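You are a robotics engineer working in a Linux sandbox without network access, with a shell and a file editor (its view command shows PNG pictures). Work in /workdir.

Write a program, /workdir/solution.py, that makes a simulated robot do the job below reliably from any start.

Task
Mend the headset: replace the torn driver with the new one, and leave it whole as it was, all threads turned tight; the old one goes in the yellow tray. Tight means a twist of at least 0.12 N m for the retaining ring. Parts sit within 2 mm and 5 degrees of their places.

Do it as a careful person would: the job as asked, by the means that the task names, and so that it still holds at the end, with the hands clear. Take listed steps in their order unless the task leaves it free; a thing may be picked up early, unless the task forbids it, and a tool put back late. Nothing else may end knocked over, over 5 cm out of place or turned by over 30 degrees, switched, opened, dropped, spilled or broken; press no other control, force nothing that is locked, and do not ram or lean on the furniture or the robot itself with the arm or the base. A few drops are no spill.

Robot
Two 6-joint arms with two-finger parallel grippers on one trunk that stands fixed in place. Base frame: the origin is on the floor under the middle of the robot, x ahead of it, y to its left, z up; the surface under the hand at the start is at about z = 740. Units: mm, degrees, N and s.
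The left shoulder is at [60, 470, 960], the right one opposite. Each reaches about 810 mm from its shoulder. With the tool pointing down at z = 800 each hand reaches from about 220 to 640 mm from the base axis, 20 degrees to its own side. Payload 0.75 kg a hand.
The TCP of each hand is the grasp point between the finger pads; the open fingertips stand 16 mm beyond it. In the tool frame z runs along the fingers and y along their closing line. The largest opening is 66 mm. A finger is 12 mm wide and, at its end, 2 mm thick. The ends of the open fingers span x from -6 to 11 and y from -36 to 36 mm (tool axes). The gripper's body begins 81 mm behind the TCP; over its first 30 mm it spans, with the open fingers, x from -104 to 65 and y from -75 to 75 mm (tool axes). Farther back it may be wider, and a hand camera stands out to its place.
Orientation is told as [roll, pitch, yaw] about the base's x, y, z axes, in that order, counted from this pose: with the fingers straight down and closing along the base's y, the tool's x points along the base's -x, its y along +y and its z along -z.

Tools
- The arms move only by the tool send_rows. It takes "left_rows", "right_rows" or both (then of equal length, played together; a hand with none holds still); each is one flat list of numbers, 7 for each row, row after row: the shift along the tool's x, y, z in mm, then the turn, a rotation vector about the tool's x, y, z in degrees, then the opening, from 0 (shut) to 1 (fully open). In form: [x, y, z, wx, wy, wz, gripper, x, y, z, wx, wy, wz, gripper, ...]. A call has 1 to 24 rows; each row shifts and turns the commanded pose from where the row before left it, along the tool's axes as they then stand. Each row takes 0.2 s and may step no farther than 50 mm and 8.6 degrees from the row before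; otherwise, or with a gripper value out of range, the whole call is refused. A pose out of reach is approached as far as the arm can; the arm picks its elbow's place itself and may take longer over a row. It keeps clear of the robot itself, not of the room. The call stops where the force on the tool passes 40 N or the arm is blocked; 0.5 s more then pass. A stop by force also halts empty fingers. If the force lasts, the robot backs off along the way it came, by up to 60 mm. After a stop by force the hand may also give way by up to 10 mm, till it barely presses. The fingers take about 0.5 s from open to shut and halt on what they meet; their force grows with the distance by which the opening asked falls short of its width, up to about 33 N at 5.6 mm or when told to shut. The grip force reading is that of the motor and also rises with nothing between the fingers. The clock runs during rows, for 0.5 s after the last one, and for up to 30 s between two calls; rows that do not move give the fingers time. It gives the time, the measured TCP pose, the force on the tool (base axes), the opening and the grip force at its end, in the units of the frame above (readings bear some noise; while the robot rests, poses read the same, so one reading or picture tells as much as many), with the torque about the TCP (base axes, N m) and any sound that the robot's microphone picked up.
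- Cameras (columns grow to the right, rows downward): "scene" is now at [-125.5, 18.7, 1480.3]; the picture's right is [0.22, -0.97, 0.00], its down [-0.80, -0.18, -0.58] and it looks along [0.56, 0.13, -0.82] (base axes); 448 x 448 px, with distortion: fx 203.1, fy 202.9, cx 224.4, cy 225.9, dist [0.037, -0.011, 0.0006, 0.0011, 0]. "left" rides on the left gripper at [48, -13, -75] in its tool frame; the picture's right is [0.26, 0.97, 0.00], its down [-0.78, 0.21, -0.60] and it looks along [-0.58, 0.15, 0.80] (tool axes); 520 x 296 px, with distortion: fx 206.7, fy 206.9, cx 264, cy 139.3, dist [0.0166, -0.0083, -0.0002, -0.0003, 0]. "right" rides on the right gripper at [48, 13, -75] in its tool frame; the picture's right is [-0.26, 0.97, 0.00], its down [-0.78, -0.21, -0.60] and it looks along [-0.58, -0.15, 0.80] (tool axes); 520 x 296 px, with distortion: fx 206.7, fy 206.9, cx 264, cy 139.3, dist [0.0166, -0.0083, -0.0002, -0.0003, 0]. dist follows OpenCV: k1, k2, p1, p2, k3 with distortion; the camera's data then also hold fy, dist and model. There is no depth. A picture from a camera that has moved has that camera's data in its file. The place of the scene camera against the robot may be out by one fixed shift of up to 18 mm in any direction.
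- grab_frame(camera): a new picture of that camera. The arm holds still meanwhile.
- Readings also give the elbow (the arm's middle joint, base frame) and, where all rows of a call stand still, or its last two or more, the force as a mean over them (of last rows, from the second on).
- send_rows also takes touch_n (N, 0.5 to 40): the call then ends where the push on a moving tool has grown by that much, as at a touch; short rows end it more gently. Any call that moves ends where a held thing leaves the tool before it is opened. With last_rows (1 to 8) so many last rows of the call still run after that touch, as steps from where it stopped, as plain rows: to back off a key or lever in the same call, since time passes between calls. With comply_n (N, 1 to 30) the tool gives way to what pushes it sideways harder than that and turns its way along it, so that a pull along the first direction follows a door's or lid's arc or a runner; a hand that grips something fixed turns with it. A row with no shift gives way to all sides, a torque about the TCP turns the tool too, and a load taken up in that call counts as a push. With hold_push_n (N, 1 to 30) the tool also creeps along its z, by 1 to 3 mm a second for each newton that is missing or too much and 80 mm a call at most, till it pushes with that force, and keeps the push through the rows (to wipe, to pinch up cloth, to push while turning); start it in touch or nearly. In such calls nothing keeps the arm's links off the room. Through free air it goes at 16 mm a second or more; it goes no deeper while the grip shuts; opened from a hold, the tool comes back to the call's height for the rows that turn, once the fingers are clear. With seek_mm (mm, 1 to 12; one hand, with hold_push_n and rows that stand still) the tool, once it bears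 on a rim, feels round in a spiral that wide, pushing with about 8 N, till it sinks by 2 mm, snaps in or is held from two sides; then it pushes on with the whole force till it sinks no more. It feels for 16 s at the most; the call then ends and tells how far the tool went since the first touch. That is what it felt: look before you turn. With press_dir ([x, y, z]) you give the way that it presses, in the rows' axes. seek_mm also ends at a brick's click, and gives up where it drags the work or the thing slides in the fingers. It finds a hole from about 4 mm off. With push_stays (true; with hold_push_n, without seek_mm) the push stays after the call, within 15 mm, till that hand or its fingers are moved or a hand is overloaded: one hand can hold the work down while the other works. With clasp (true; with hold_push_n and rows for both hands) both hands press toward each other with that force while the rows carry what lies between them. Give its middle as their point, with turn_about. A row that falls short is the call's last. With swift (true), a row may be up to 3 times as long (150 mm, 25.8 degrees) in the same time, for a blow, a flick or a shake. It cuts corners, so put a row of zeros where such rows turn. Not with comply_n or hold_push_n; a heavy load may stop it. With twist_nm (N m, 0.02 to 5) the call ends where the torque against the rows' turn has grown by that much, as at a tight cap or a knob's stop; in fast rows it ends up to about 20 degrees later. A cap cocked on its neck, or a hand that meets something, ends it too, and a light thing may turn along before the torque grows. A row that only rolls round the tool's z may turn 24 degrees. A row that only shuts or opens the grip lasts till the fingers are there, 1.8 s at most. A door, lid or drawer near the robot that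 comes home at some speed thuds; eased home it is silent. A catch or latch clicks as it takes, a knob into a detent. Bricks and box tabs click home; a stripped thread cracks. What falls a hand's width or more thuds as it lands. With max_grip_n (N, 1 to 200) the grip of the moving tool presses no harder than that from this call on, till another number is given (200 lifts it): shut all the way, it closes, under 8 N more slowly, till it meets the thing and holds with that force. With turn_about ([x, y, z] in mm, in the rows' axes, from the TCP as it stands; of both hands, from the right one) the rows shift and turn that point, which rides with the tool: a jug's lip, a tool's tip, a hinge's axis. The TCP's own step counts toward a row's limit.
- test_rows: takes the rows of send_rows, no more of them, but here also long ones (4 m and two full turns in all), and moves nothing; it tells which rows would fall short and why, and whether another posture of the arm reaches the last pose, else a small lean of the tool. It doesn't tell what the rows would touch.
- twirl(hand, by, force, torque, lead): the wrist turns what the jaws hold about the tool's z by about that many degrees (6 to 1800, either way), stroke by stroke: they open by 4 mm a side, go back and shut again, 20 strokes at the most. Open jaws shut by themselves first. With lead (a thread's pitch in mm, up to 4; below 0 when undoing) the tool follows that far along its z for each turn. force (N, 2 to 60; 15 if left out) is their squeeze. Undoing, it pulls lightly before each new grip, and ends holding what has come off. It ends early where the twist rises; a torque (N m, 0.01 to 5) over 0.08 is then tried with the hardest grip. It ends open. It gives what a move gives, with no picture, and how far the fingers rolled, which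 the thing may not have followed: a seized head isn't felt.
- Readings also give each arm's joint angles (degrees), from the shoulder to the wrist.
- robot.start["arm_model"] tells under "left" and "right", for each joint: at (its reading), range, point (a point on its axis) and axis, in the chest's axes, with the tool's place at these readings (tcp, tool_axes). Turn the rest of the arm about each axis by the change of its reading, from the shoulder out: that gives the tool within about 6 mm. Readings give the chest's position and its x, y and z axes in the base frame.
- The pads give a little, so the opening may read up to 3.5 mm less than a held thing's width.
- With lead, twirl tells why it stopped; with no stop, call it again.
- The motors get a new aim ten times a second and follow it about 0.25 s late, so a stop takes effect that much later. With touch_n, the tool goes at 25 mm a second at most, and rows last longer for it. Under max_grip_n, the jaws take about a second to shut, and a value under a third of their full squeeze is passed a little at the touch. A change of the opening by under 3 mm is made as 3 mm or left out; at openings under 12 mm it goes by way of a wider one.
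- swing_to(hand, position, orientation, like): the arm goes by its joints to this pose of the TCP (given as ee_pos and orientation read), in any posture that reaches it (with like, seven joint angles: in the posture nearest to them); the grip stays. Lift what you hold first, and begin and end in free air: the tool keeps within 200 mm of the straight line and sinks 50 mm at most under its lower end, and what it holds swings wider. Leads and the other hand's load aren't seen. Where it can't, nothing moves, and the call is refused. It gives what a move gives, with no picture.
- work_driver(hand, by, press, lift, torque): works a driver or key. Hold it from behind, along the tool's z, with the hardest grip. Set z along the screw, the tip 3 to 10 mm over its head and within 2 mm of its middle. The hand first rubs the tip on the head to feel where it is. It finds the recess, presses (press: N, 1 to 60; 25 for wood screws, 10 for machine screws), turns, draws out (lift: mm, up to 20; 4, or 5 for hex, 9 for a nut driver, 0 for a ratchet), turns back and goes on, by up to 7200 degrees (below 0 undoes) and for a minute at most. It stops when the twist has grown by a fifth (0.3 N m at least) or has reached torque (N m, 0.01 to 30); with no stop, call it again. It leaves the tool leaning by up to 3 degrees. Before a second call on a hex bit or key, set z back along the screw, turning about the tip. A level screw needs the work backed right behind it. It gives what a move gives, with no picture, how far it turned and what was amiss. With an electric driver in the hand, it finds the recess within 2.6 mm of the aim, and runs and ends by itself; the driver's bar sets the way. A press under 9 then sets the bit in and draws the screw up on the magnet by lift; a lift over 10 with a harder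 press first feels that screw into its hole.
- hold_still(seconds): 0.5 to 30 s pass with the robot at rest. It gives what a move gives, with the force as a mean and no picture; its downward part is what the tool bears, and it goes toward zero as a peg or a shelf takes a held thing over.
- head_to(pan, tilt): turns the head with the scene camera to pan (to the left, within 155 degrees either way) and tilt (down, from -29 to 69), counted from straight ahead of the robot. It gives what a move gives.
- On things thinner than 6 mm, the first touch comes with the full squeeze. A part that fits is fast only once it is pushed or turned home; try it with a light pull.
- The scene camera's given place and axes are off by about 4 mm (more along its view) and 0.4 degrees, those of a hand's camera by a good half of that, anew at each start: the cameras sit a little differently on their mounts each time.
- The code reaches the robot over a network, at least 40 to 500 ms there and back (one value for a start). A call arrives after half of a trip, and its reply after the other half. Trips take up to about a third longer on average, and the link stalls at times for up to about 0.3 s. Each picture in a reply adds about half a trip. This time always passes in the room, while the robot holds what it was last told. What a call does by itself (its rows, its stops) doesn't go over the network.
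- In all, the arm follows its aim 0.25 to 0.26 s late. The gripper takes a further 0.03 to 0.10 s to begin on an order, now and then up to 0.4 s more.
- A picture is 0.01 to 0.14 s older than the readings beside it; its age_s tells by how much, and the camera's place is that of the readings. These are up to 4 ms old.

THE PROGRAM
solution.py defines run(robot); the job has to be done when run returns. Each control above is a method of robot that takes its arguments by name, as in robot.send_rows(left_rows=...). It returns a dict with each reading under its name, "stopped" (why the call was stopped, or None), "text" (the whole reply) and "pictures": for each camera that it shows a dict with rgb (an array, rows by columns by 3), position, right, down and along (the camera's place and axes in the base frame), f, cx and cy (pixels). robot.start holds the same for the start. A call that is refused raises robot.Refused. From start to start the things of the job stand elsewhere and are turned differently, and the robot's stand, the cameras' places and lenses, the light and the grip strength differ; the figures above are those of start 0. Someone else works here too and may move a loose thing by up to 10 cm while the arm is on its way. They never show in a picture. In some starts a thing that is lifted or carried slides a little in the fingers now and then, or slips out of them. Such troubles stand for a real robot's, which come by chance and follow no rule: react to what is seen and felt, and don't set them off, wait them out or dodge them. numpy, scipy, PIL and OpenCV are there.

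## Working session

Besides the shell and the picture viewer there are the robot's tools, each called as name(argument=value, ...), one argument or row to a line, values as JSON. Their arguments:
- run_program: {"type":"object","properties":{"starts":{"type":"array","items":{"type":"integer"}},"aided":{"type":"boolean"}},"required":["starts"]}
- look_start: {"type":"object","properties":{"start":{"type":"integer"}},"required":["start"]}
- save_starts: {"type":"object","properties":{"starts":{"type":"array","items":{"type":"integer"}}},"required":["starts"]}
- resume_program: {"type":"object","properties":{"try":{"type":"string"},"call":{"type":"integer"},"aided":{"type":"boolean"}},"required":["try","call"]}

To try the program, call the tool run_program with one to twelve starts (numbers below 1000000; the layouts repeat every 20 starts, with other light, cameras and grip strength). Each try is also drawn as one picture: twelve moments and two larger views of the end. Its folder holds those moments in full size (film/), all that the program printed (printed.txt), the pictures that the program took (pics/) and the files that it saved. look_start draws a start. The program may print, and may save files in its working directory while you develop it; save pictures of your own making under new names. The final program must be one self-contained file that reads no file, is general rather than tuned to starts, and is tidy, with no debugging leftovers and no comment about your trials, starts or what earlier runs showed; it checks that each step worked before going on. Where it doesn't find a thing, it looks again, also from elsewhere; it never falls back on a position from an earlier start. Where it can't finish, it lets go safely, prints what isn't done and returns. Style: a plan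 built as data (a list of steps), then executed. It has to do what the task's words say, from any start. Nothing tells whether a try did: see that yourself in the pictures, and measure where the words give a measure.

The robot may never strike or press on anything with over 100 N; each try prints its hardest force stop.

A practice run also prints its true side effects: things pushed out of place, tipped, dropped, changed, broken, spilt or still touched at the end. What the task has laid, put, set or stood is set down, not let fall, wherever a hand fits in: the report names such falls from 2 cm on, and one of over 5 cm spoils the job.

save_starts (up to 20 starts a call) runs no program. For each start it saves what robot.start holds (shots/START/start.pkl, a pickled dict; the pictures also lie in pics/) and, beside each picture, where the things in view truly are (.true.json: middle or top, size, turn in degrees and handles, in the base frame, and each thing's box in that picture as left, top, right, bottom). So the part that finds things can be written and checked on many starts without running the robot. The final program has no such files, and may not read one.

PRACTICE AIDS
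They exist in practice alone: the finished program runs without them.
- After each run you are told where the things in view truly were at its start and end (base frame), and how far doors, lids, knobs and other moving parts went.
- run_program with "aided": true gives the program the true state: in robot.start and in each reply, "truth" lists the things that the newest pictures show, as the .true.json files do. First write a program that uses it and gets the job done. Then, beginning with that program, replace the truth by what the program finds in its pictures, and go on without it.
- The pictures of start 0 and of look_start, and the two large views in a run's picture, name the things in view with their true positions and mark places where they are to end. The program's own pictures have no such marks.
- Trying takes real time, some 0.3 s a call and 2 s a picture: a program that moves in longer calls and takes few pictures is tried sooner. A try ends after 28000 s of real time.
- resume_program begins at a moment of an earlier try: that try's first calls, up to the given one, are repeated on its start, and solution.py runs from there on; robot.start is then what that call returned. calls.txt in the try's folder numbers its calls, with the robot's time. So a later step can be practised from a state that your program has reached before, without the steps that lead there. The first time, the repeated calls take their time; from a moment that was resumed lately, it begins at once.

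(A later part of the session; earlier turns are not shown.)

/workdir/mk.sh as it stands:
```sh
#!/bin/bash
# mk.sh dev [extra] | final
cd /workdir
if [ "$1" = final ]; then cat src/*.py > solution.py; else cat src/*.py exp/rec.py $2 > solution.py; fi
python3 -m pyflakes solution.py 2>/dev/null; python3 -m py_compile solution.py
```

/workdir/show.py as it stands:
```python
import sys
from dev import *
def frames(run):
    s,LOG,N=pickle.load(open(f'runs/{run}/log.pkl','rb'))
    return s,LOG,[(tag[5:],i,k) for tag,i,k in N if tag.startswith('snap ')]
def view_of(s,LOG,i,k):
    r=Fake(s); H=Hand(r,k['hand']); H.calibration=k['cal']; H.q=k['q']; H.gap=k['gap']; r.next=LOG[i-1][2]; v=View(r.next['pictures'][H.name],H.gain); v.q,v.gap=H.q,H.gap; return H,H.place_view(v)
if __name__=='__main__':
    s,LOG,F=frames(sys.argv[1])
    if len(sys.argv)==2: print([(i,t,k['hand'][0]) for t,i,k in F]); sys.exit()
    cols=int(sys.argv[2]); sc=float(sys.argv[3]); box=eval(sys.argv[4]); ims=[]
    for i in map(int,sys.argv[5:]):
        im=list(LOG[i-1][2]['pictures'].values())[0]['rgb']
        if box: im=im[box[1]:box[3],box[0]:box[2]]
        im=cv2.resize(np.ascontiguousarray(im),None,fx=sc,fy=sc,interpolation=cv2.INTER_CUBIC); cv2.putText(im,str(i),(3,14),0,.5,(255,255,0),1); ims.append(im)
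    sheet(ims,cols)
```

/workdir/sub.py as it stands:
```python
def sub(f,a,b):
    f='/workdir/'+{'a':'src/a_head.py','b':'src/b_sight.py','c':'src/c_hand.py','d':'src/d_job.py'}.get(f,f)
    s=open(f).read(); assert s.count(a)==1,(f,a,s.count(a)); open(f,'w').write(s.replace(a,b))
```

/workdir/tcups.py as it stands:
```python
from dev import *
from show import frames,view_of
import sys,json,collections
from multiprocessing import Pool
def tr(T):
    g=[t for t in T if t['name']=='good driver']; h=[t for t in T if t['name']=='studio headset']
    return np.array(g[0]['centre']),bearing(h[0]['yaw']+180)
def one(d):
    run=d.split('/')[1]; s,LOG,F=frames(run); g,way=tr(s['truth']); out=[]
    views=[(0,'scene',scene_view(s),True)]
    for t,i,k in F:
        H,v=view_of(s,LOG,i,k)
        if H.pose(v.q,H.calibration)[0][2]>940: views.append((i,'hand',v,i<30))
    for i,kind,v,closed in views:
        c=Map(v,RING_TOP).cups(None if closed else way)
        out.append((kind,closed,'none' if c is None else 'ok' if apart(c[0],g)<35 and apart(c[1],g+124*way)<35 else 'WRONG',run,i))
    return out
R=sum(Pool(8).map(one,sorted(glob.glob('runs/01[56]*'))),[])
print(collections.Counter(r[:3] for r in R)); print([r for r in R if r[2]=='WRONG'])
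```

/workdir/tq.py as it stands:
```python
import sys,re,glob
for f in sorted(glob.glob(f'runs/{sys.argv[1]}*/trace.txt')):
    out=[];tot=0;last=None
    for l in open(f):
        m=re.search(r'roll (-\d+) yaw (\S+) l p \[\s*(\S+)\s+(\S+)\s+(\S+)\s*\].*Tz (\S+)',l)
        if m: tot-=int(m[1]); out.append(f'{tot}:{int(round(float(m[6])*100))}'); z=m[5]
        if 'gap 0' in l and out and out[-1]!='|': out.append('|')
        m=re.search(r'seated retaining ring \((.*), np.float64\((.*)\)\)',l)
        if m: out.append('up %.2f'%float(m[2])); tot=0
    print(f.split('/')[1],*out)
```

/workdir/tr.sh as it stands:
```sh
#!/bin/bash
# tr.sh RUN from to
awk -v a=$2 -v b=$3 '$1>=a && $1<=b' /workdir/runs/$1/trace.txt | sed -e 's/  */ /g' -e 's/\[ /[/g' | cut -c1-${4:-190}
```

View /workdir/v/a.png

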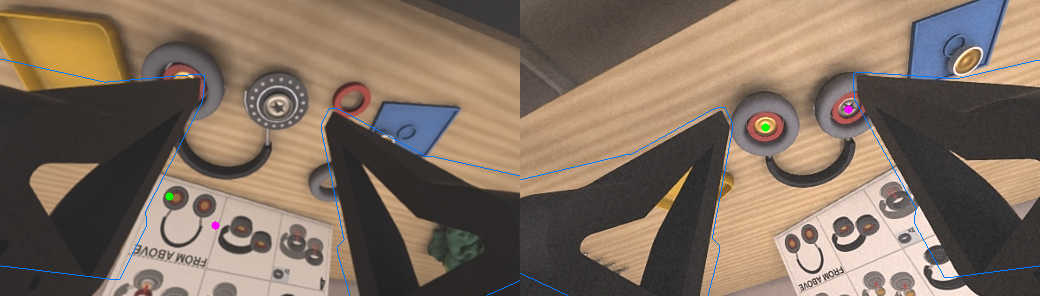

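```bash
cd /workdir && python3 - <<'E'
from sub import sub
sub('b','closed > max(0.55, closed.max() - 0.15)','closed > max(0.68, closed.max() - 0.15)')
sub('b','[i, j] > 0.55 and score[i, j] > 1.25 else None','[i, j] > 0.55 else None')
E
./mk.sh dev; python3 tcups.py; cp -r src src_bak17
```

```text
Counter({('hand', False, 'none'): 63, ('scene', True, 'ok'): 18, ('hand', True, 'none'): 16, ('hand', False, 'ok'): 9, ('hand', True, 'WRONG'): 1, ('hand', True, 'ok'): 1})
[('hand', True, 'WRONG', '016_start27', 20)]
```

run_program(
  starts=[26,32,41,54,47,49,43,45],
  aided=true,
)

```text
start 26: the program ran to its end; ended at 598 s after 352 calls; force stops 0; side effects: none; picture: runs/017_start26/film.png
truly, at the start (base frame, mm): studio headset middle [456.0, 142.0, 753.0], turned -99.0 degrees; new driver middle [474.0, 327.0, 754.0], turned -148.0 degrees; good driver middle [380.0, 92.0, 767.0], turned -99.0 degrees; retaining ring middle [399.0, 214.0, 771.0], turned -99.0 degrees; ear pad middle [399.0, 214.0, 777.0], turned -99.0 degrees; retaining ring middle [380.0, 92.0, 771.0], turned -99.0 degrees; ear pad middle [380.0, 92.0, 777.0], turned -99.0 degrees; torn driver middle [399.0, 214.0, 767.0], turned -99.0 degrees; scrap top [489.0, -134.0, 744.0], turned -81.0 degrees; yellow tray middle [489.0, -134.0, 754.0], turned -81.0 degrees; blue spares tray middle [501.0, 366.0, 745.0], turned -81.0 degrees
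truly, at the end (base frame, mm): studio headset middle [454.0, 140.0, 753.0], turned -99.0 degrees; new driver middle [398.0, 212.0, 767.0], turned 133.0 degrees; good driver middle [378.0, 89.0, 767.0], turned -99.0 degrees; retaining ring middle [398.0, 212.0, 773.0], turned -138.0 degrees; ear pad middle [398.0, 212.0, 777.0], turned -101.0 degrees; retaining ring middle [378.0, 89.0, 771.0], turned -99.0 degrees; ear pad middle [378.0, 89.0, 777.0], turned -99.0 degrees; torn driver middle [487.0, -135.0, 752.0], turned -91.0 degrees; scrap top [489.0, -135.0, 744.0], turned -81.0 degrees; orange plug middle [351.0, -521.0, 746.0], turned 0.0 degrees; orange plug middle [391.0, -521.0, 746.0], turned 0.0 degrees; blue spares tray middle [501.0, 366.0, 745.0], turned -81.0 degrees; red plug middle [425.0, -521.0, 746.0], turned 0.0 degrees; red plug middle [465.0, -521.0, 746.0], turned 0.0 degrees; yellow plug middle [499.0, -521.0, 746.0], turned 0.0 degrees; yellow tray middle [489.0, -135.0, 754.0], turned -81.0 degrees
1 done: find the headset and the trays
14 done: calibrate the working arm
27 done: calibrate the helping arm
62 done: pull off the ear pad
105 done: unscrew the retaining ring
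140 done: take out the torn driver
176 done: put the torn driver in the yellow tray
237 done: seat the new driver
290 done: screw the retaining ring tight
348 done: press the ear pad on
352 done: take the hands away
352 the headset is mended

start 32: the program ran to its end; ended at 515 s after 351 calls; force stops 0; side effects: none; picture: runs/017_start32/film.png
truly, at the start (base frame, mm): studio headset middle [475.0, 87.0, 753.0], turned -79.0 degrees; new driver middle [456.0, 345.0, 754.0], turned 39.0 degrees; good driver middle [422.0, 14.0, 767.0], turned -79.0 degrees; retaining ring middle [398.0, 135.0, 771.0], turned -79.0 degrees; ear pad middle [398.0, 135.0, 777.0], turned -79.0 degrees; retaining ring middle [422.0, 14.0, 771.0], turned -79.0 degrees; ear pad middle [422.0, 14.0, 777.0], turned -79.0 degrees; torn driver middle [398.0, 135.0, 767.0], turned -79.0 degrees; scrap top [445.0, -167.0, 744.0], turned -121.0 degrees; yellow tray middle [445.0, -167.0, 754.0], turned -121.0 degrees; blue spares tray middle [477.0, 306.0, 745.0], turned -86.0 degrees
truly, at the end (base frame, mm): studio headset middle [474.0, 87.0, 753.0], turned -79.0 degrees; new driver middle [397.0, 136.0, 767.0], turned -41.0 degrees; good driver middle [420.0, 14.0, 767.0], turned -79.0 degrees; retaining ring middle [397.0, 136.0, 771.0], turned 139.0 degrees; ear pad middle [397.0, 136.0, 777.0], turned -80.0 degrees; retaining ring middle [420.0, 14.0, 771.0], turned -79.0 degrees; ear pad middle [420.0, 14.0, 777.0], turned -79.0 degrees; torn driver middle [443.0, -166.0, 752.0], turned -108.0 degrees; scrap top [445.0, -167.0, 744.0], turned -121.0 degrees; blue spares tray middle [477.0, 306.0, 745.0], turned -86.0 degrees; orange plug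 middle [351.0, -571.0, 746.0], turned 0.0 degrees; yellow tray middle [445.0, -167.0, 754.0], turned -121.0 degrees; orange plug middle [391.0, -571.0, 746.0], turned 0.0 degrees; red plug middle [425.0, -571.0, 746.0], turned 0.0 degrees; red plug middle [465.0, -571.0, 746.0], turned 0.0 degrees; yellow plug middle [499.0, -571.0, 746.0], turned 0.0 degrees
1 done: find the headset and the trays
15 done: calibrate the working arm
31 done: calibrate the helping arm
72 done: pull off the ear pad
116 done: unscrew the retaining ring
154 done: take out the torn driver
188 done: put the torn driver in the yellow tray
240 done: seat the new driver
303 done: screw the retaining ring tight
347 done: press the ear pad on
351 done: take the hands away
351 the headset is mended

start 41: the program ran to its end; ended at 790 s after 542 calls; force stops 0; side effects: none; picture: runs/017_start41/film.png
truly, at the start (base frame, mm): studio headset middle [506.0, -45.0, 753.0], turned -98.0 degrees; new driver middle [469.0, 218.0, 754.0], turned -112.0 degrees; good driver middle [431.0, -98.0, 767.0], turned -98.0 degrees; retaining ring middle [448.0, 25.0, 771.0], turned -98.0 degrees; ear pad middle [448.0, 25.0, 777.0], turned -98.0 degrees; retaining ring middle [431.0, -98.0, 771.0], turned -98.0 degrees; ear pad middle [431.0, -98.0, 777.0], turned -98.0 degrees; torn driver middle [448.0, 25.0, 767.0], turned -98.0 degrees; scrap top [523.0, -299.0, 744.0], turned -110.0 degrees; blue spares tray middle [469.0, 218.0, 745.0], turned -112.0 degrees; yellow tray middle [523.0, -299.0, 754.0], turned -110.0 degrees
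truly, at the end (base frame, mm): studio headset middle [508.0, -45.0, 753.0], turned -98.0 degrees; new driver middle [450.0, 27.0, 767.0], turned 162.0 degrees; good driver middle [432.0, -96.0, 767.0], turned -98.0 degrees; retaining ring middle [450.0, 26.0, 771.0], turned 112.0 degrees; ear pad middle [450.0, 26.0, 777.0], turned -99.0 degrees; retaining ring middle [432.0, -96.0, 771.0], turned -98.0 degrees; ear pad middle [432.0, -96.0, 777.0], turned -98.0 degrees; torn driver middle [519.0, -298.0, 752.0], turned -100.0 degrees; scrap top [523.0, -299.0, 744.0], turned -110.0 degrees; blue spares tray middle [469.0, 218.0, 745.0], turned -112.0 degrees; yellow tray middle [523.0, -299.0, 754.0], turned -110.0 degrees; orange plug middle [351.0, -671.0, 746.0], turned 0.0 degrees; orange plug middle [391.0, -671.0, 746.0], turned 0.0 degrees; red plug middle [425.0, -671.0, 746.0], turned 0.0 degrees; red plug middle [465.0, -671.0, 746.0], turned 0.0 degrees; yellow plug middle [499.0, -671.0, 746.0], turned 0.0 degrees
4 done: find the headset and the trays
18 done: calibrate the working arm
31 done: calibrate the helping arm
64 done: pull off the ear pad
112 done: unscrew the retaining ring
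143 done: take out the torn driver
192 done: put the torn driver in the yellow tray
277 done: seat the new driver
392 trouble (screw the retaining ring tight): the retaining ring does not go in
425 trouble (screw the retaining ring tight): the retaining ring slipped out of the fingers
492 done: screw the retaining ring tight
538 done: press the ear pad on
542 done: take the hands away
542 the headset is mended

start 54: the program ran to its end; ended at 583 s after 374 calls; force stops 0; side effects: none; picture: runs/017_start54/film.png
truly, at the start (base frame, mm): studio headset middle [416.0, 179.0, 753.0], turned -105.0 degrees; new driver middle [444.0, 393.0, 754.0], turned -82.0 degrees; good driver middle [336.0, 136.0, 767.0], turned -105.0 degrees; retaining ring middle [367.0, 256.0, 771.0], turned -105.0 degrees; ear pad middle [367.0, 256.0, 777.0], turned -105.0 degrees; retaining ring middle [336.0, 136.0, 771.0], turned -105.0 degrees; ear pad middle [336.0, 136.0, 777.0], turned -105.0 degrees; torn driver middle [367.0, 256.0, 767.0], turned -105.0 degrees; scrap top [475.0, -86.0, 744.0], turned -125.0 degrees; yellow tray middle [475.0, -86.0, 754.0], turned -125.0 degrees; blue spares tray middle [459.0, 427.0, 745.0], turned -115.0 degrees; headset leaflet middle [723.0, 154.0, 873.0], turned -87.0 degrees
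truly, at the end (base frame, mm): studio headset middle [416.0, 179.0, 753.0], turned -104.0 degrees; new driver middle [366.0, 256.0, 767.0], turned 150.0 degrees; good driver middle [336.0, 136.0, 767.0], turned -105.0 degrees; retaining ring middle [366.0, 256.0, 771.0], turned -44.0 degrees; ear pad middle [366.0, 256.0, 777.0], turned -105.0 degrees; retaining ring middle [335.0, 136.0, 771.0], turned -104.0 degrees; ear pad middle [335.0, 136.0, 777.0], turned -104.0 degrees; torn driver middle [473.0, -85.0, 752.0], turned -139.0 degrees; scrap top [474.0, -86.0, 744.0], turned -125.0 degrees; orange plug middle [301.0, -471.0, 746.0], turned 0.0 degrees; orange plug middle [341.0, -471.0, 746.0], turned 0.0 degrees; red plug middle [375.0, -471.0, 746.0], turned 0.0 degrees; red plug middle [415.0, -471.0, 746.0], turned 0.0 degrees; yellow plug middle [449.0, -471.0, 746.0], turned 0.0 degrees; blue spares tray middle [459.0, 427.0, 745.0], turned -115.0 degrees; yellow plug middle [489.0, -471.0, 746.0], turned 0.0 degrees
1 done: find the headset and the trays
15 done: calibrate the working arm
31 done: calibrate the helping arm
72 done: pull off the ear pad
119 done: unscrew the retaining ring
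155 done: take out the torn driver
188 done: put the torn driver in the yellow tray
235 done: seat the new driver
316 done: screw the retaining ring tight
370 done: press the ear pad on
374 done: take the hands away
374 the headset is mended

start 47: the program ran to its end; ended at 509 s after 359 calls; force stops 0; side effects: none; picture: runs/017_start47/film.png
truly, at the start (base frame, mm): studio headset middle [505.0, 54.0, 753.0], turned -103.0 degrees; new driver middle [471.0, 306.0, 754.0], turned 7.0 degrees; good driver middle [426.0, 9.0, 767.0], turned -103.0 degrees; retaining ring middle [454.0, 130.0, 771.0], turned -103.0 degrees; ear pad middle [454.0, 130.0, 777.0], turned -103.0 degrees; retaining ring middle [426.0, 9.0, 771.0], turned -103.0 degrees; ear pad middle [426.0, 9.0, 777.0], turned -103.0 degrees; torn driver middle [454.0, 130.0, 767.0], turned -103.0 degrees; scrap top [502.0, -183.0, 744.0], turned -67.0 degrees; blue spares tray middle [446.0, 296.0, 745.0], turned -96.0 degrees; yellow tray middle [502.0, -183.0, 754.0], turned -67.0 degrees
truly, at the end (base frame, mm): studio headset middle [506.0, 57.0, 753.0], turned -102.0 degrees; new driver middle [454.0, 132.0, 767.0], turned -73.0 degrees; good driver middle [427.0, 11.0, 767.0], turned -102.0 degrees; retaining ring middle [454.0, 132.0, 771.0], turned 112.0 degrees; ear pad middle [454.0, 132.0, 777.0], turned -105.0 degrees; retaining ring middle [427.0, 10.0, 771.0], turned -102.0 degrees; ear pad middle [427.0, 10.0, 777.0], turned -102.0 degrees; torn driver middle [501.0, -182.0, 752.0], turned -80.0 degrees; scrap top [502.0, -183.0, 744.0], turned -67.0 degrees; blue spares tray middle [445.0, 296.0, 745.0], turned -96.0 degrees; orange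 plug middle [351.0, -571.0, 746.0], turned 0.0 degrees; orange plug middle [391.0, -571.0, 746.0], turned 0.0 degrees; yellow tray middle [502.0, -183.0, 754.0], turned -67.0 degrees; yellow plug middle [499.0, -571.0, 746.0], turned 0.0 degrees; yellow plug middle [539.0, -571.0, 746.0], turned 0.0 degrees; blue plug middle [573.0, -571.0, 746.0], turned 0.0 degrees
1 done: find the headset and the trays
15 done: calibrate the working arm
29 done: calibrate the helping arm
66 done: pull off the ear pad
112 done: unscrew the retaining ring
146 done: take out the torn driver
180 done: put the torn driver in the yellow tray
238 done: seat the new driver
306 done: screw the retaining ring tight
355 done: press the ear pad on
359 done: take the hands away
359 the headset is mended

start 49: the program ran to its end; ended at 547 s after 430 calls; force stops 0; side effects: none; picture: runs/017_start49/film.png
truly, at the start (base frame, mm): studio headset middle [383.0, 47.0, 753.0], turned -94.0 degrees; new driver middle [326.0, 229.0, 754.0], turned -174.0 degrees; good driver middle [313.0, -11.0, 767.0], turned -94.0 degrees; retaining ring middle [320.0, 113.0, 771.0], turned -94.0 degrees; ear pad middle [320.0, 113.0, 777.0], turned -94.0 degrees; retaining ring middle [313.0, -11.0, 771.0], turned -94.0 degrees; ear pad middle [313.0, -11.0, 777.0], turned -94.0 degrees; torn driver middle [320.0, 113.0, 767.0], turned -94.0 degrees; scrap top [335.0, -222.0, 744.0], turned -92.0 degrees; blue spares tray middle [294.0, 260.0, 745.0], turned -96.0 degrees; yellow tray middle [335.0, -222.0, 754.0], turned -92.0 degrees; headset leaflet middle [660.0, -20.0, 873.0], turned -84.0 degrees
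truly, at the end (base frame, mm): studio headset middle [383.0, 46.0, 753.0], turned -94.0 degrees; new driver middle [320.0, 113.0, 767.0], turned 106.0 degrees; good driver middle [312.0, -11.0, 767.0], turned -94.0 degrees; retaining ring middle [320.0, 113.0, 771.0], turned 69.0 degrees; ear pad middle [320.0, 113.0, 777.0], turned -95.0 degrees; retaining ring middle [312.0, -11.0, 771.0], turned -94.0 degrees; ear pad middle [312.0, -11.0, 777.0], turned -94.0 degrees; torn driver middle [333.0, -224.0, 752.0], turned -95.0 degrees; scrap top [335.0, -222.0, 744.0], turned -92.0 degrees; blue spares tray middle [294.0, 260.0, 745.0], turned -96.0 degrees; yellow tray middle [335.0, -222.0, 754.0], turned -92.0 degrees; red plug middle [275.0, -621.0, 746.0], turned 0.0 degrees; orange plug middle [241.0, -621.0, 746.0], turned 0.0 degrees; red plug middle [315.0, -621.0, 746.0], turned 0.0 degrees; yellow plug middle [349.0, -621.0, 746.0], turned 0.0 degrees; orange plug middle [201.0, -621.0, 746.0], turned 0.0 degrees
1 done: find the headset and the trays
14 done: calibrate the working arm
26 done: calibrate the helping arm
65 done: pull off the ear pad
112 done: unscrew the retaining ring
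146 done: take out the torn driver
191 done: put the torn driver in the yellow tray
242 done: seat the new driver
299 trouble (screw the retaining ring tight): the retaining ring slipped out of the fingers
377 done: screw the retaining ring tight
426 done: press the ear pad on
430 done: take the hands away
430 the headset is mended

start 43: the program ran to its end; ended at 477 s after 361 calls; force stops 0; side effects: none; picture: runs/017_start43/film.png
truly, at the start (base frame, mm): studio headset middle [413.0, 36.0, 753.0], turned -94.0 degrees; new driver middle [424.0, 266.0, 754.0], turned -78.0 degrees; good driver middle [342.0, -21.0, 767.0], turned -94.0 degrees; retaining ring middle [350.0, 102.0, 771.0], turned -94.0 degrees; ear pad middle [350.0, 102.0, 777.0], turned -94.0 degrees; retaining ring middle [342.0, -21.0, 771.0], turned -94.0 degrees; ear pad middle [342.0, -21.0, 777.0], turned -94.0 degrees; torn driver middle [350.0, 102.0, 767.0], turned -94.0 degrees; scrap top [392.0, -200.0, 744.0], turned -97.0 degrees; blue spares tray middle [424.0, 266.0, 745.0], turned -78.0 degrees; yellow tray middle [392.0, -200.0, 754.0], turned -97.0 degrees
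truly, at the end (base frame, mm): studio headset middle [414.0, 35.0, 753.0], turned -94.0 degrees; new driver middle [352.0, 102.0, 767.0], turned -159.0 degrees; good driver middle [342.0, -21.0, 767.0], turned -94.0 degrees; retaining ring middle [352.0, 102.0, 771.0], turned 125.0 degrees; ear pad middle [352.0, 102.0, 777.0], turned -95.0 degrees; retaining ring middle [342.0, -21.0, 771.0], turned -94.0 degrees; ear pad middle [342.0, -21.0, 777.0], turned -94.0 degrees; torn driver middle [390.0, -200.0, 752.0], turned -97.0 degrees; scrap top [392.0, -200.0, 744.0], turned -97.0 degrees; blue spares tray middle [424.0, 265.0, 745.0], turned -78.0 degrees; yellow tray middle [392.0, -200.0, 754.0], turned -97.0 degrees; orange plug middle [301.0, -621.0, 746.0], turned 0.0 degrees; orange plug middle [341.0, -621.0, 746.0], turned 0.0 degrees; red plug middle [375.0, -621.0, 746.0], turned 0.0 degrees; red plug middle [415.0, -621.0, 746.0], turned 0.0 degrees; yellow plug middle [449.0, -621.0, 746.0], turned 0.0 degrees
1 done: find the headset and the trays
14 done: calibrate the working arm
26 done: calibrate the helping arm
59 done: pull off the ear pad
103 done: unscrew the retaining ring
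136 done: take out the torn driver
178 done: put the torn driver in the yellow tray
245 done: seat the new driver
313 done: screw the retaining ring tight
357 done: press the ear pad on
361 done: take the hands away
361 the headset is mended

start 45: the program ran to its end; ended at 471 s after 338 calls; force stops 0; side effects: none; picture: runs/017_start45/film.png
truly, at the start (base frame, mm): studio headset middle [409.0, 80.0, 753.0], turned -79.0 degrees; new driver middle [447.0, 275.0, 754.0], turned -62.0 degrees; good driver middle [355.0, 7.0, 767.0], turned -79.0 degrees; retaining ring middle [332.0, 129.0, 771.0], turned -79.0 degrees; ear pad middle [332.0, 129.0, 777.0], turned -79.0 degrees; retaining ring middle [355.0, 7.0, 771.0], turned -79.0 degrees; ear pad middle [355.0, 7.0, 777.0], turned -79.0 degrees; torn driver middle [332.0, 129.0, 767.0], turned -79.0 degrees; scrap top [441.0, -148.0, 744.0], turned -91.0 degrees; blue spares tray middle [465.0, 301.0, 745.0], turned -110.0 degrees; yellow tray middle [441.0, -148.0, 754.0], turned -91.0 degrees; headset leaflet middle [708.0, 86.0, 873.0], turned -73.0 degrees
truly, at the end (base frame, mm): studio headset middle [409.0, 80.0, 753.0], turned -80.0 degrees; new driver middle [332.0, 129.0, 767.0], turned -142.0 degrees; good driver middle [354.0, 7.0, 767.0], turned -80.0 degrees; retaining ring middle [332.0, 129.0, 771.0], turned 138.0 degrees; ear pad middle [332.0, 129.0, 777.0], turned -78.0 degrees; retaining ring middle [354.0, 7.0, 771.0], turned -80.0 degrees; ear pad middle [354.0, 7.0, 777.0], turned -80.0 degrees; torn driver middle [438.0, -147.0, 752.0], turned -79.0 degrees; scrap top [442.0, -148.0, 744.0], turned -91.0 degrees; blue spares tray middle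 [465.0, 301.0, 745.0], turned -110.0 degrees; orange plug middle [301.0, -571.0, 746.0], turned 0.0 degrees; orange plug middle [341.0, -571.0, 746.0], turned 0.0 degrees; red plug middle [375.0, -571.0, 746.0], turned 0.0 degrees; red plug middle [415.0, -571.0, 746.0], turned 0.0 degrees; yellow tray middle [442.0, -148.0, 754.0], turned -91.0 degrees; yellow plug middle [449.0, -571.0, 746.0], turned 0.0 degrees
1 done: find the headset and the trays
15 done: calibrate the working arm
27 done: calibrate the helping arm
64 done: pull off the ear pad
110 done: unscrew the retaining ring
138 done: take out the torn driver
181 done: put the torn driver in the yellow tray
237 done: seat the new driver
290 done: screw the retaining ring tight
334 done: press the ear pad on
338 done: take the hands away
338 the headset is mended
```

```bash
cd /workdir && python3 tq.py 017 | cut -c1-330; ./tr.sh 017_start26 252 290 175 | grep -v "  move" | sed 's/new\[[^ ]* //; s/ ear\[.*//; s/lag \[[^]]*\]//'
```

```text
017_start26 18:20 36:31 50:52 54:60 56:52 60:46 68:49 74:62 76:71 up 1.22 |
017_start32 18:10 36:18 51:15 69:11 87:6 100:7 | 118:15 134:13 151:17 164:25 170:35 172:34 174:33 176:44 178:36 180:43 182:41 184:55 up -0.00 |
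017_start41 18:10 36:17 51:16 69:20 85:14 100:16 | 118:12 136:15 154:22 168:29 177:34 183:45 185:50 187:60 up 0.20 |
017_start43 18:11 36:11 54:14 71:10 89:16 100:12 | 118:16 132:11 149:12 167:26 176:41 178:34 180:30 183:36 185:80 up 0.29 |
017_start45 18:17 36:16 54:11 72:13 90:13 100:13 | 118:13 135:12 153:7 171:24 180:24 188:56 up 0.10 |
017_start47 18:13 36:5 54:9 72:9 90:6 100:6 | 118:9 136:13 152:14 167:16 181:11 199:18 | 211:33 213:34 215:32 217:36 219:47 up 0.56 |
017_start49 18:7 36:14 51:32 54:23 69:28 | 87:11 105:6 123:12 140:18 153:13 170:7 | 188:10 206:13 223:8 241:32 244:35 246:38 248:40 250:37 252:39 254:71 up 0.40 |
017_start54 18:7 36:5 54:15 68:5 86:4 100:10 | 117:1 135:13 151:15 165:15 180:9 198:9 | 216:18 228:12 245:8 263:24 272:18 285:24 293:19 299:7 | 317:15 331:32 333:34 335:33 337:45 339:32 341:51 up -0.04 |
254 settle 5 calls, err [0.65 -0.04 0.45]
255 gap 0 l p [457.4 495.5 756. ] tilt 1.3  F [2.9 -1. 9.1] Tz 0.12 gap 50.7
256 move l to [457. 495. 768.] err [-3.6 0.2 -1.9]
257 move l to [454. 496. 802.] err [-2.7 0.9 -1.6]
258 move l to [395. 223. 804.] err [-2.6 0.6 -4.6]
263 settle 5 calls, err [0.29 0. 0.26]
265 look l [395.5 222.8 797.9] reta[397,214,788]/-62/0
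265 sight ring 89 0.93 [395.39 222.48 794.26] [-0.1 0.1]
265 sight cup_face 84 0.97 [395.34 221.31 764.91] [-0. 0.2]
268 settle 3 calls, err [-0.04 -0.51 0.28]
270 look l [395.6 220.8 794.2] reta[397,212,784]/-62/0
270 sight ring 88 0.92 [395.53 220.58 790.44] [0.2 0.3]
270 sight cup_face 79 0.96 [395.4 221.66 764.96] [-0. 0.2]
271 settle 1 calls, err [-0.43 -0.12 -0.09]
273 look l [394.9 221.7 793.6] reta[397,213,783]/-62/0
273 sight ring 89 0.93 [394.82 221.46 790.08] [-0.1 0.4]
273 sight cup_face 81 0.95 [395.26 221.44 764.87] [-0.1 0.2]
274 move l to [395. 222. 786.] err [-0.4 0.9 -0.2]
275 push 3 err [-0.85 0.78 -1.13] l p [394.4 222.5 783.2] tilt 1.2  F [-2.7 1.9 7.2] Tz -0.06 gap 50.7
276 roll -18 yaw 82.6 l p [394.7 222.4 782.9] tilt 1.1  F [-2.5 1.4 6.7] Tz 0.2 gap 50.7
277 roll -18 yaw 65.0 l p [394.9 222.4 782.7] tilt 1.0  F [-1.5 0.3 7.1] Tz 0.31 gap 50.7
278 roll -14 yaw 51.4 l p [395.4 222.3 782.6] tilt 0.9  F [-1.7 0.2 7.5] Tz 0.52 gap 50.7
279 roll -4 yaw 47.5 l p [395.5 222.4 782.6] tilt 1.0  F [-2.2 1. 5.5] Tz 0.6 gap 50.7
280 roll -2 yaw 45.5 l p [395.4 222.3 782.5] tilt 0.9  F [-1.1 -0.7 7.1] Tz 0.52 gap 50.7
281 roll -4 yaw 41.4 l p [395.5 222.3 782.5] tilt 0.9  F [1.6 0. 7.5] Tz 0.46 gap 50.7
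282 roll -8 yaw 33.4 l p [395.7 222.2 782.5] tilt 0.8  F [-0.3 -0.6 7.4] Tz 0.49 gap 50.7
283 roll -6 yaw 27.7 l p [395.7 222.2 782.5] tilt 0.8  F [-3.7 2.6 4.8] Tz 0.62 gap 50.7
284 roll -2 yaw 25.6 l p [395.9 222.2 782.5] tilt 0.9  F [-2.6 2.1 7.2] Tz 0.71 gap 50.7
286 move l to [396. 227. 803.] err [-1.1 -0.2 -1.6]
287 move l to [395. 226. 830.] err [-0.4 -0.2 -1.8]
288 move l to [395. 221. 830.] err [0.6 0.1 -0.7]
290 look l [395.1 221.7 829.4] reta[398,212,772]/-138/0
290 sight cup_face 183 0.96 [396.22 220.62 764.73] [-0.1 0.2]
290 sight ring 113 1.0 [396.2 220.69 779.35] [-0.3 0.1]
290 seated retaining ring (0.06941255292105393, np.float64(1.2156367132391779))
290 done: screw the retaining ring tight
```

```bash
cd /workdir && ./tr.sh 017_start49 262 300 175 | grep -v "  move" | sed 's/new\[[^ ]* //; s/ ear\[.*//; s/lag \[[^]]*\]//' | tail -22; echo;  ./tr.sh 017_start41 300 345 175 | grep -v "  move" | sed 's/new\[[^ ]* //; s/ ear\[.*//; s/lag \[[^]]*\]//' | tail -24;  ./tr.sh 017_start41 415 425 175 | sed 's/new\[[^ ]* //; s/ ear\[.*//; s/lag \[[^]]*\]//' | tail -8
```

```text
273 look l [315.2 113.4 797. ] reta[321,112,783]/-55/1
273 sight ring 98 0.99 [314.91 114.04 790.28] [-0.3 0.1]
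273 sight cup_face 80 0.95 [314.64 114.64 765.12] [-0. 0.]
274 move l to [315. 114. 790.] err [1. -1.7 5.1]
275 push 3 err [1. -1.96 6.81] l p [316. 112. 794.5] tilt 1.4  F [-1.7 1.9 16.3] Tz -0.18 gap 51.1
276 push 3 err [1.84 -3.88 6.6 ] l p [316.1 111.5 794.3] tilt 1.4  F [1.5 -3.7 15.6] Tz -0.12 gap 51.1
277 push 3 err [2.64 -5.46 6.46] l p [316. 111.7 794.2] tilt 1.7  F [3.9 -4.8 14.2] Tz 0.02 gap 51.1
278 push 3 err [3.25 -6.52 6.53] l p [315.8 112.3 794.2] tilt 1.9  F [4.3 -6.9 12.9] Tz 0.06 gap 51.1
279 push 3 err [3.44 -7.27 6.41] l p [315.3 112.8 794.1] tilt 2.0  F [4. -6.3 13.5] Tz 0.09 gap 51.1
280 move l to [315. 113. 797.] err [1. 0.3 -1. ]
289 settle 9 calls, err [0.23 0.27 -0.68]
291 look l [315.2 114.3 795.7] reta[321,113,783]/-55/4
291 sight ring 95 0.95 [315.08 114.53 789.62] [4.4 1.4]
291 sight cup_face 80 0.95 [314.7 114.79 764.95] [0.1 -0. ]
292 move l to [315. 115. 789.] err [0.2 1.2 -0.4]
293 push 3 err [-0.31 0.7 -0.62] l p [314.4 115.7 786.3] tilt 5.0  F [0.5 0.2 6.1] Tz -0.11 gap 51.1
294 roll -18 yaw 82.9 l p [314.2 116. 785.6] tilt 5.0  F [-0.4 0.2 5.3] Tz 0.07 gap 51.1
295 roll -18 yaw 65.2 l p [314.2 116.1 785.2] tilt 4.8  F [2.3 -1.9 7. ] Tz 0.14 gap 51.3
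296 roll -15 yaw 50.3 l p [314.2 116.1 785.1] tilt 4.9  F [1.9 -2.9 6.7] Tz 0.32 gap 51.3
297 roll -3 yaw 47.1 l p [314.1 116.1 785.2] tilt 4.8  F [1.6 -4.1 6.2] Tz 0.23 gap 51.3
298 roll -15 yaw 31.9 l p [308.7 112.5 785. ] tilt 4.9  F [1.6 -5.7 9.4] Tz 0.28 gap 50.6
299 trouble (screw the retaining ring tight): the retaining ring slipped out of the fingers

308 settle 10 calls, err [-0.83 0.75 -1.14]
310 look l [452.3 30.5 796.3] reta[450,28,782]/-68/1
310 sight ring 86 0.89 [451.98 33.05 788.17] [-0.5 -0.4]
310 sight cup_face 80 0.94 [452.76 32.12 764.74] [-0. 0.3]
320 settle 10 calls, err [-1.64 -0.82 -1.85]
323 look l [453.1 30.7 796.2] reta[450,28,782]/-68/0
323 sight ring 83 0.86 [452.69 33.22 788.74] [0.1 0.5]
323 sight cup_face 81 0.95 [452.11 32.31 764.98] [-0. 0.3]
333 settle 10 calls, err [0.37 -0.32 -0.81]
335 look l [452.8 29.4 796.7] reta[450,27,783]/-67/2
335 sight ring 87 0.9 [452.39 31.9 789.31] [1.9 0.5]
335 sight cup_face 80 0.94 [452.21 32.62 764.88] [0. 0.3]
336 move l to [453. 30. 790.] err [2. -3.7 6.2]
337 push 3 err [2.52 -2.35 7.3 ] l p [455. 28.1 795.6] tilt 1.1  F [-0.3 0. 12.7] Tz 0.0 gap 50.3
338 push 3 err [4.32 -4.28 7.4 ] l p [455. 27.8 795.7] tilt 1.4  F [9.6 -9.9 8. ] Tz -0.07 gap 50.3
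339 push 3 err [4.75 -4.87 7.51] l p [453.6 29.1 795.8] tilt 1.4  F [6.4 -7.9 2.4] Tz 0.05 gap 50.3
340 push 3 err [4.36 -4.45 7.5 ] l p [452.4 30.5 795.8] tilt 1.5  F [11.8 -12.1 5. ] Tz 0.0 gap 50.3
341 push 3 err [3.18 -3.17 6.74] l p [451.2 31.8 795. ] tilt 1.4  F [-3.3 4.3 10.1] Tz -0.02 gap 50.3
342 move l to [451. 32. 797.] err [3.1 -3.7 4.9]
418 sight ring 110 0.96 [325.29 553.95 751.37] [-0. 0.]
419 move l to [325. 554. 761.] err [-0.3 -1.1 0.4]
421 settle 2 calls, err [0.5 -0.26 0.75]
422 gap 0 l p [324.2 554.1 760. ] tilt 0.4  F [0.5 0.6 -1.3] Tz -0.05 gap 50.3
423 move l to [324. 554. 772.] err [6. 1.3 1.9]
424 move l to [330. 555. 811.] err [6.2 1.9 0.8]
425 reply send_rows ['stopped in row 24 (left hand): the held thing left the tool; the commanded pose is now the measured one']
425 trouble (screw the retaining ring tight): the retaining ring slipped out of the fingers
```

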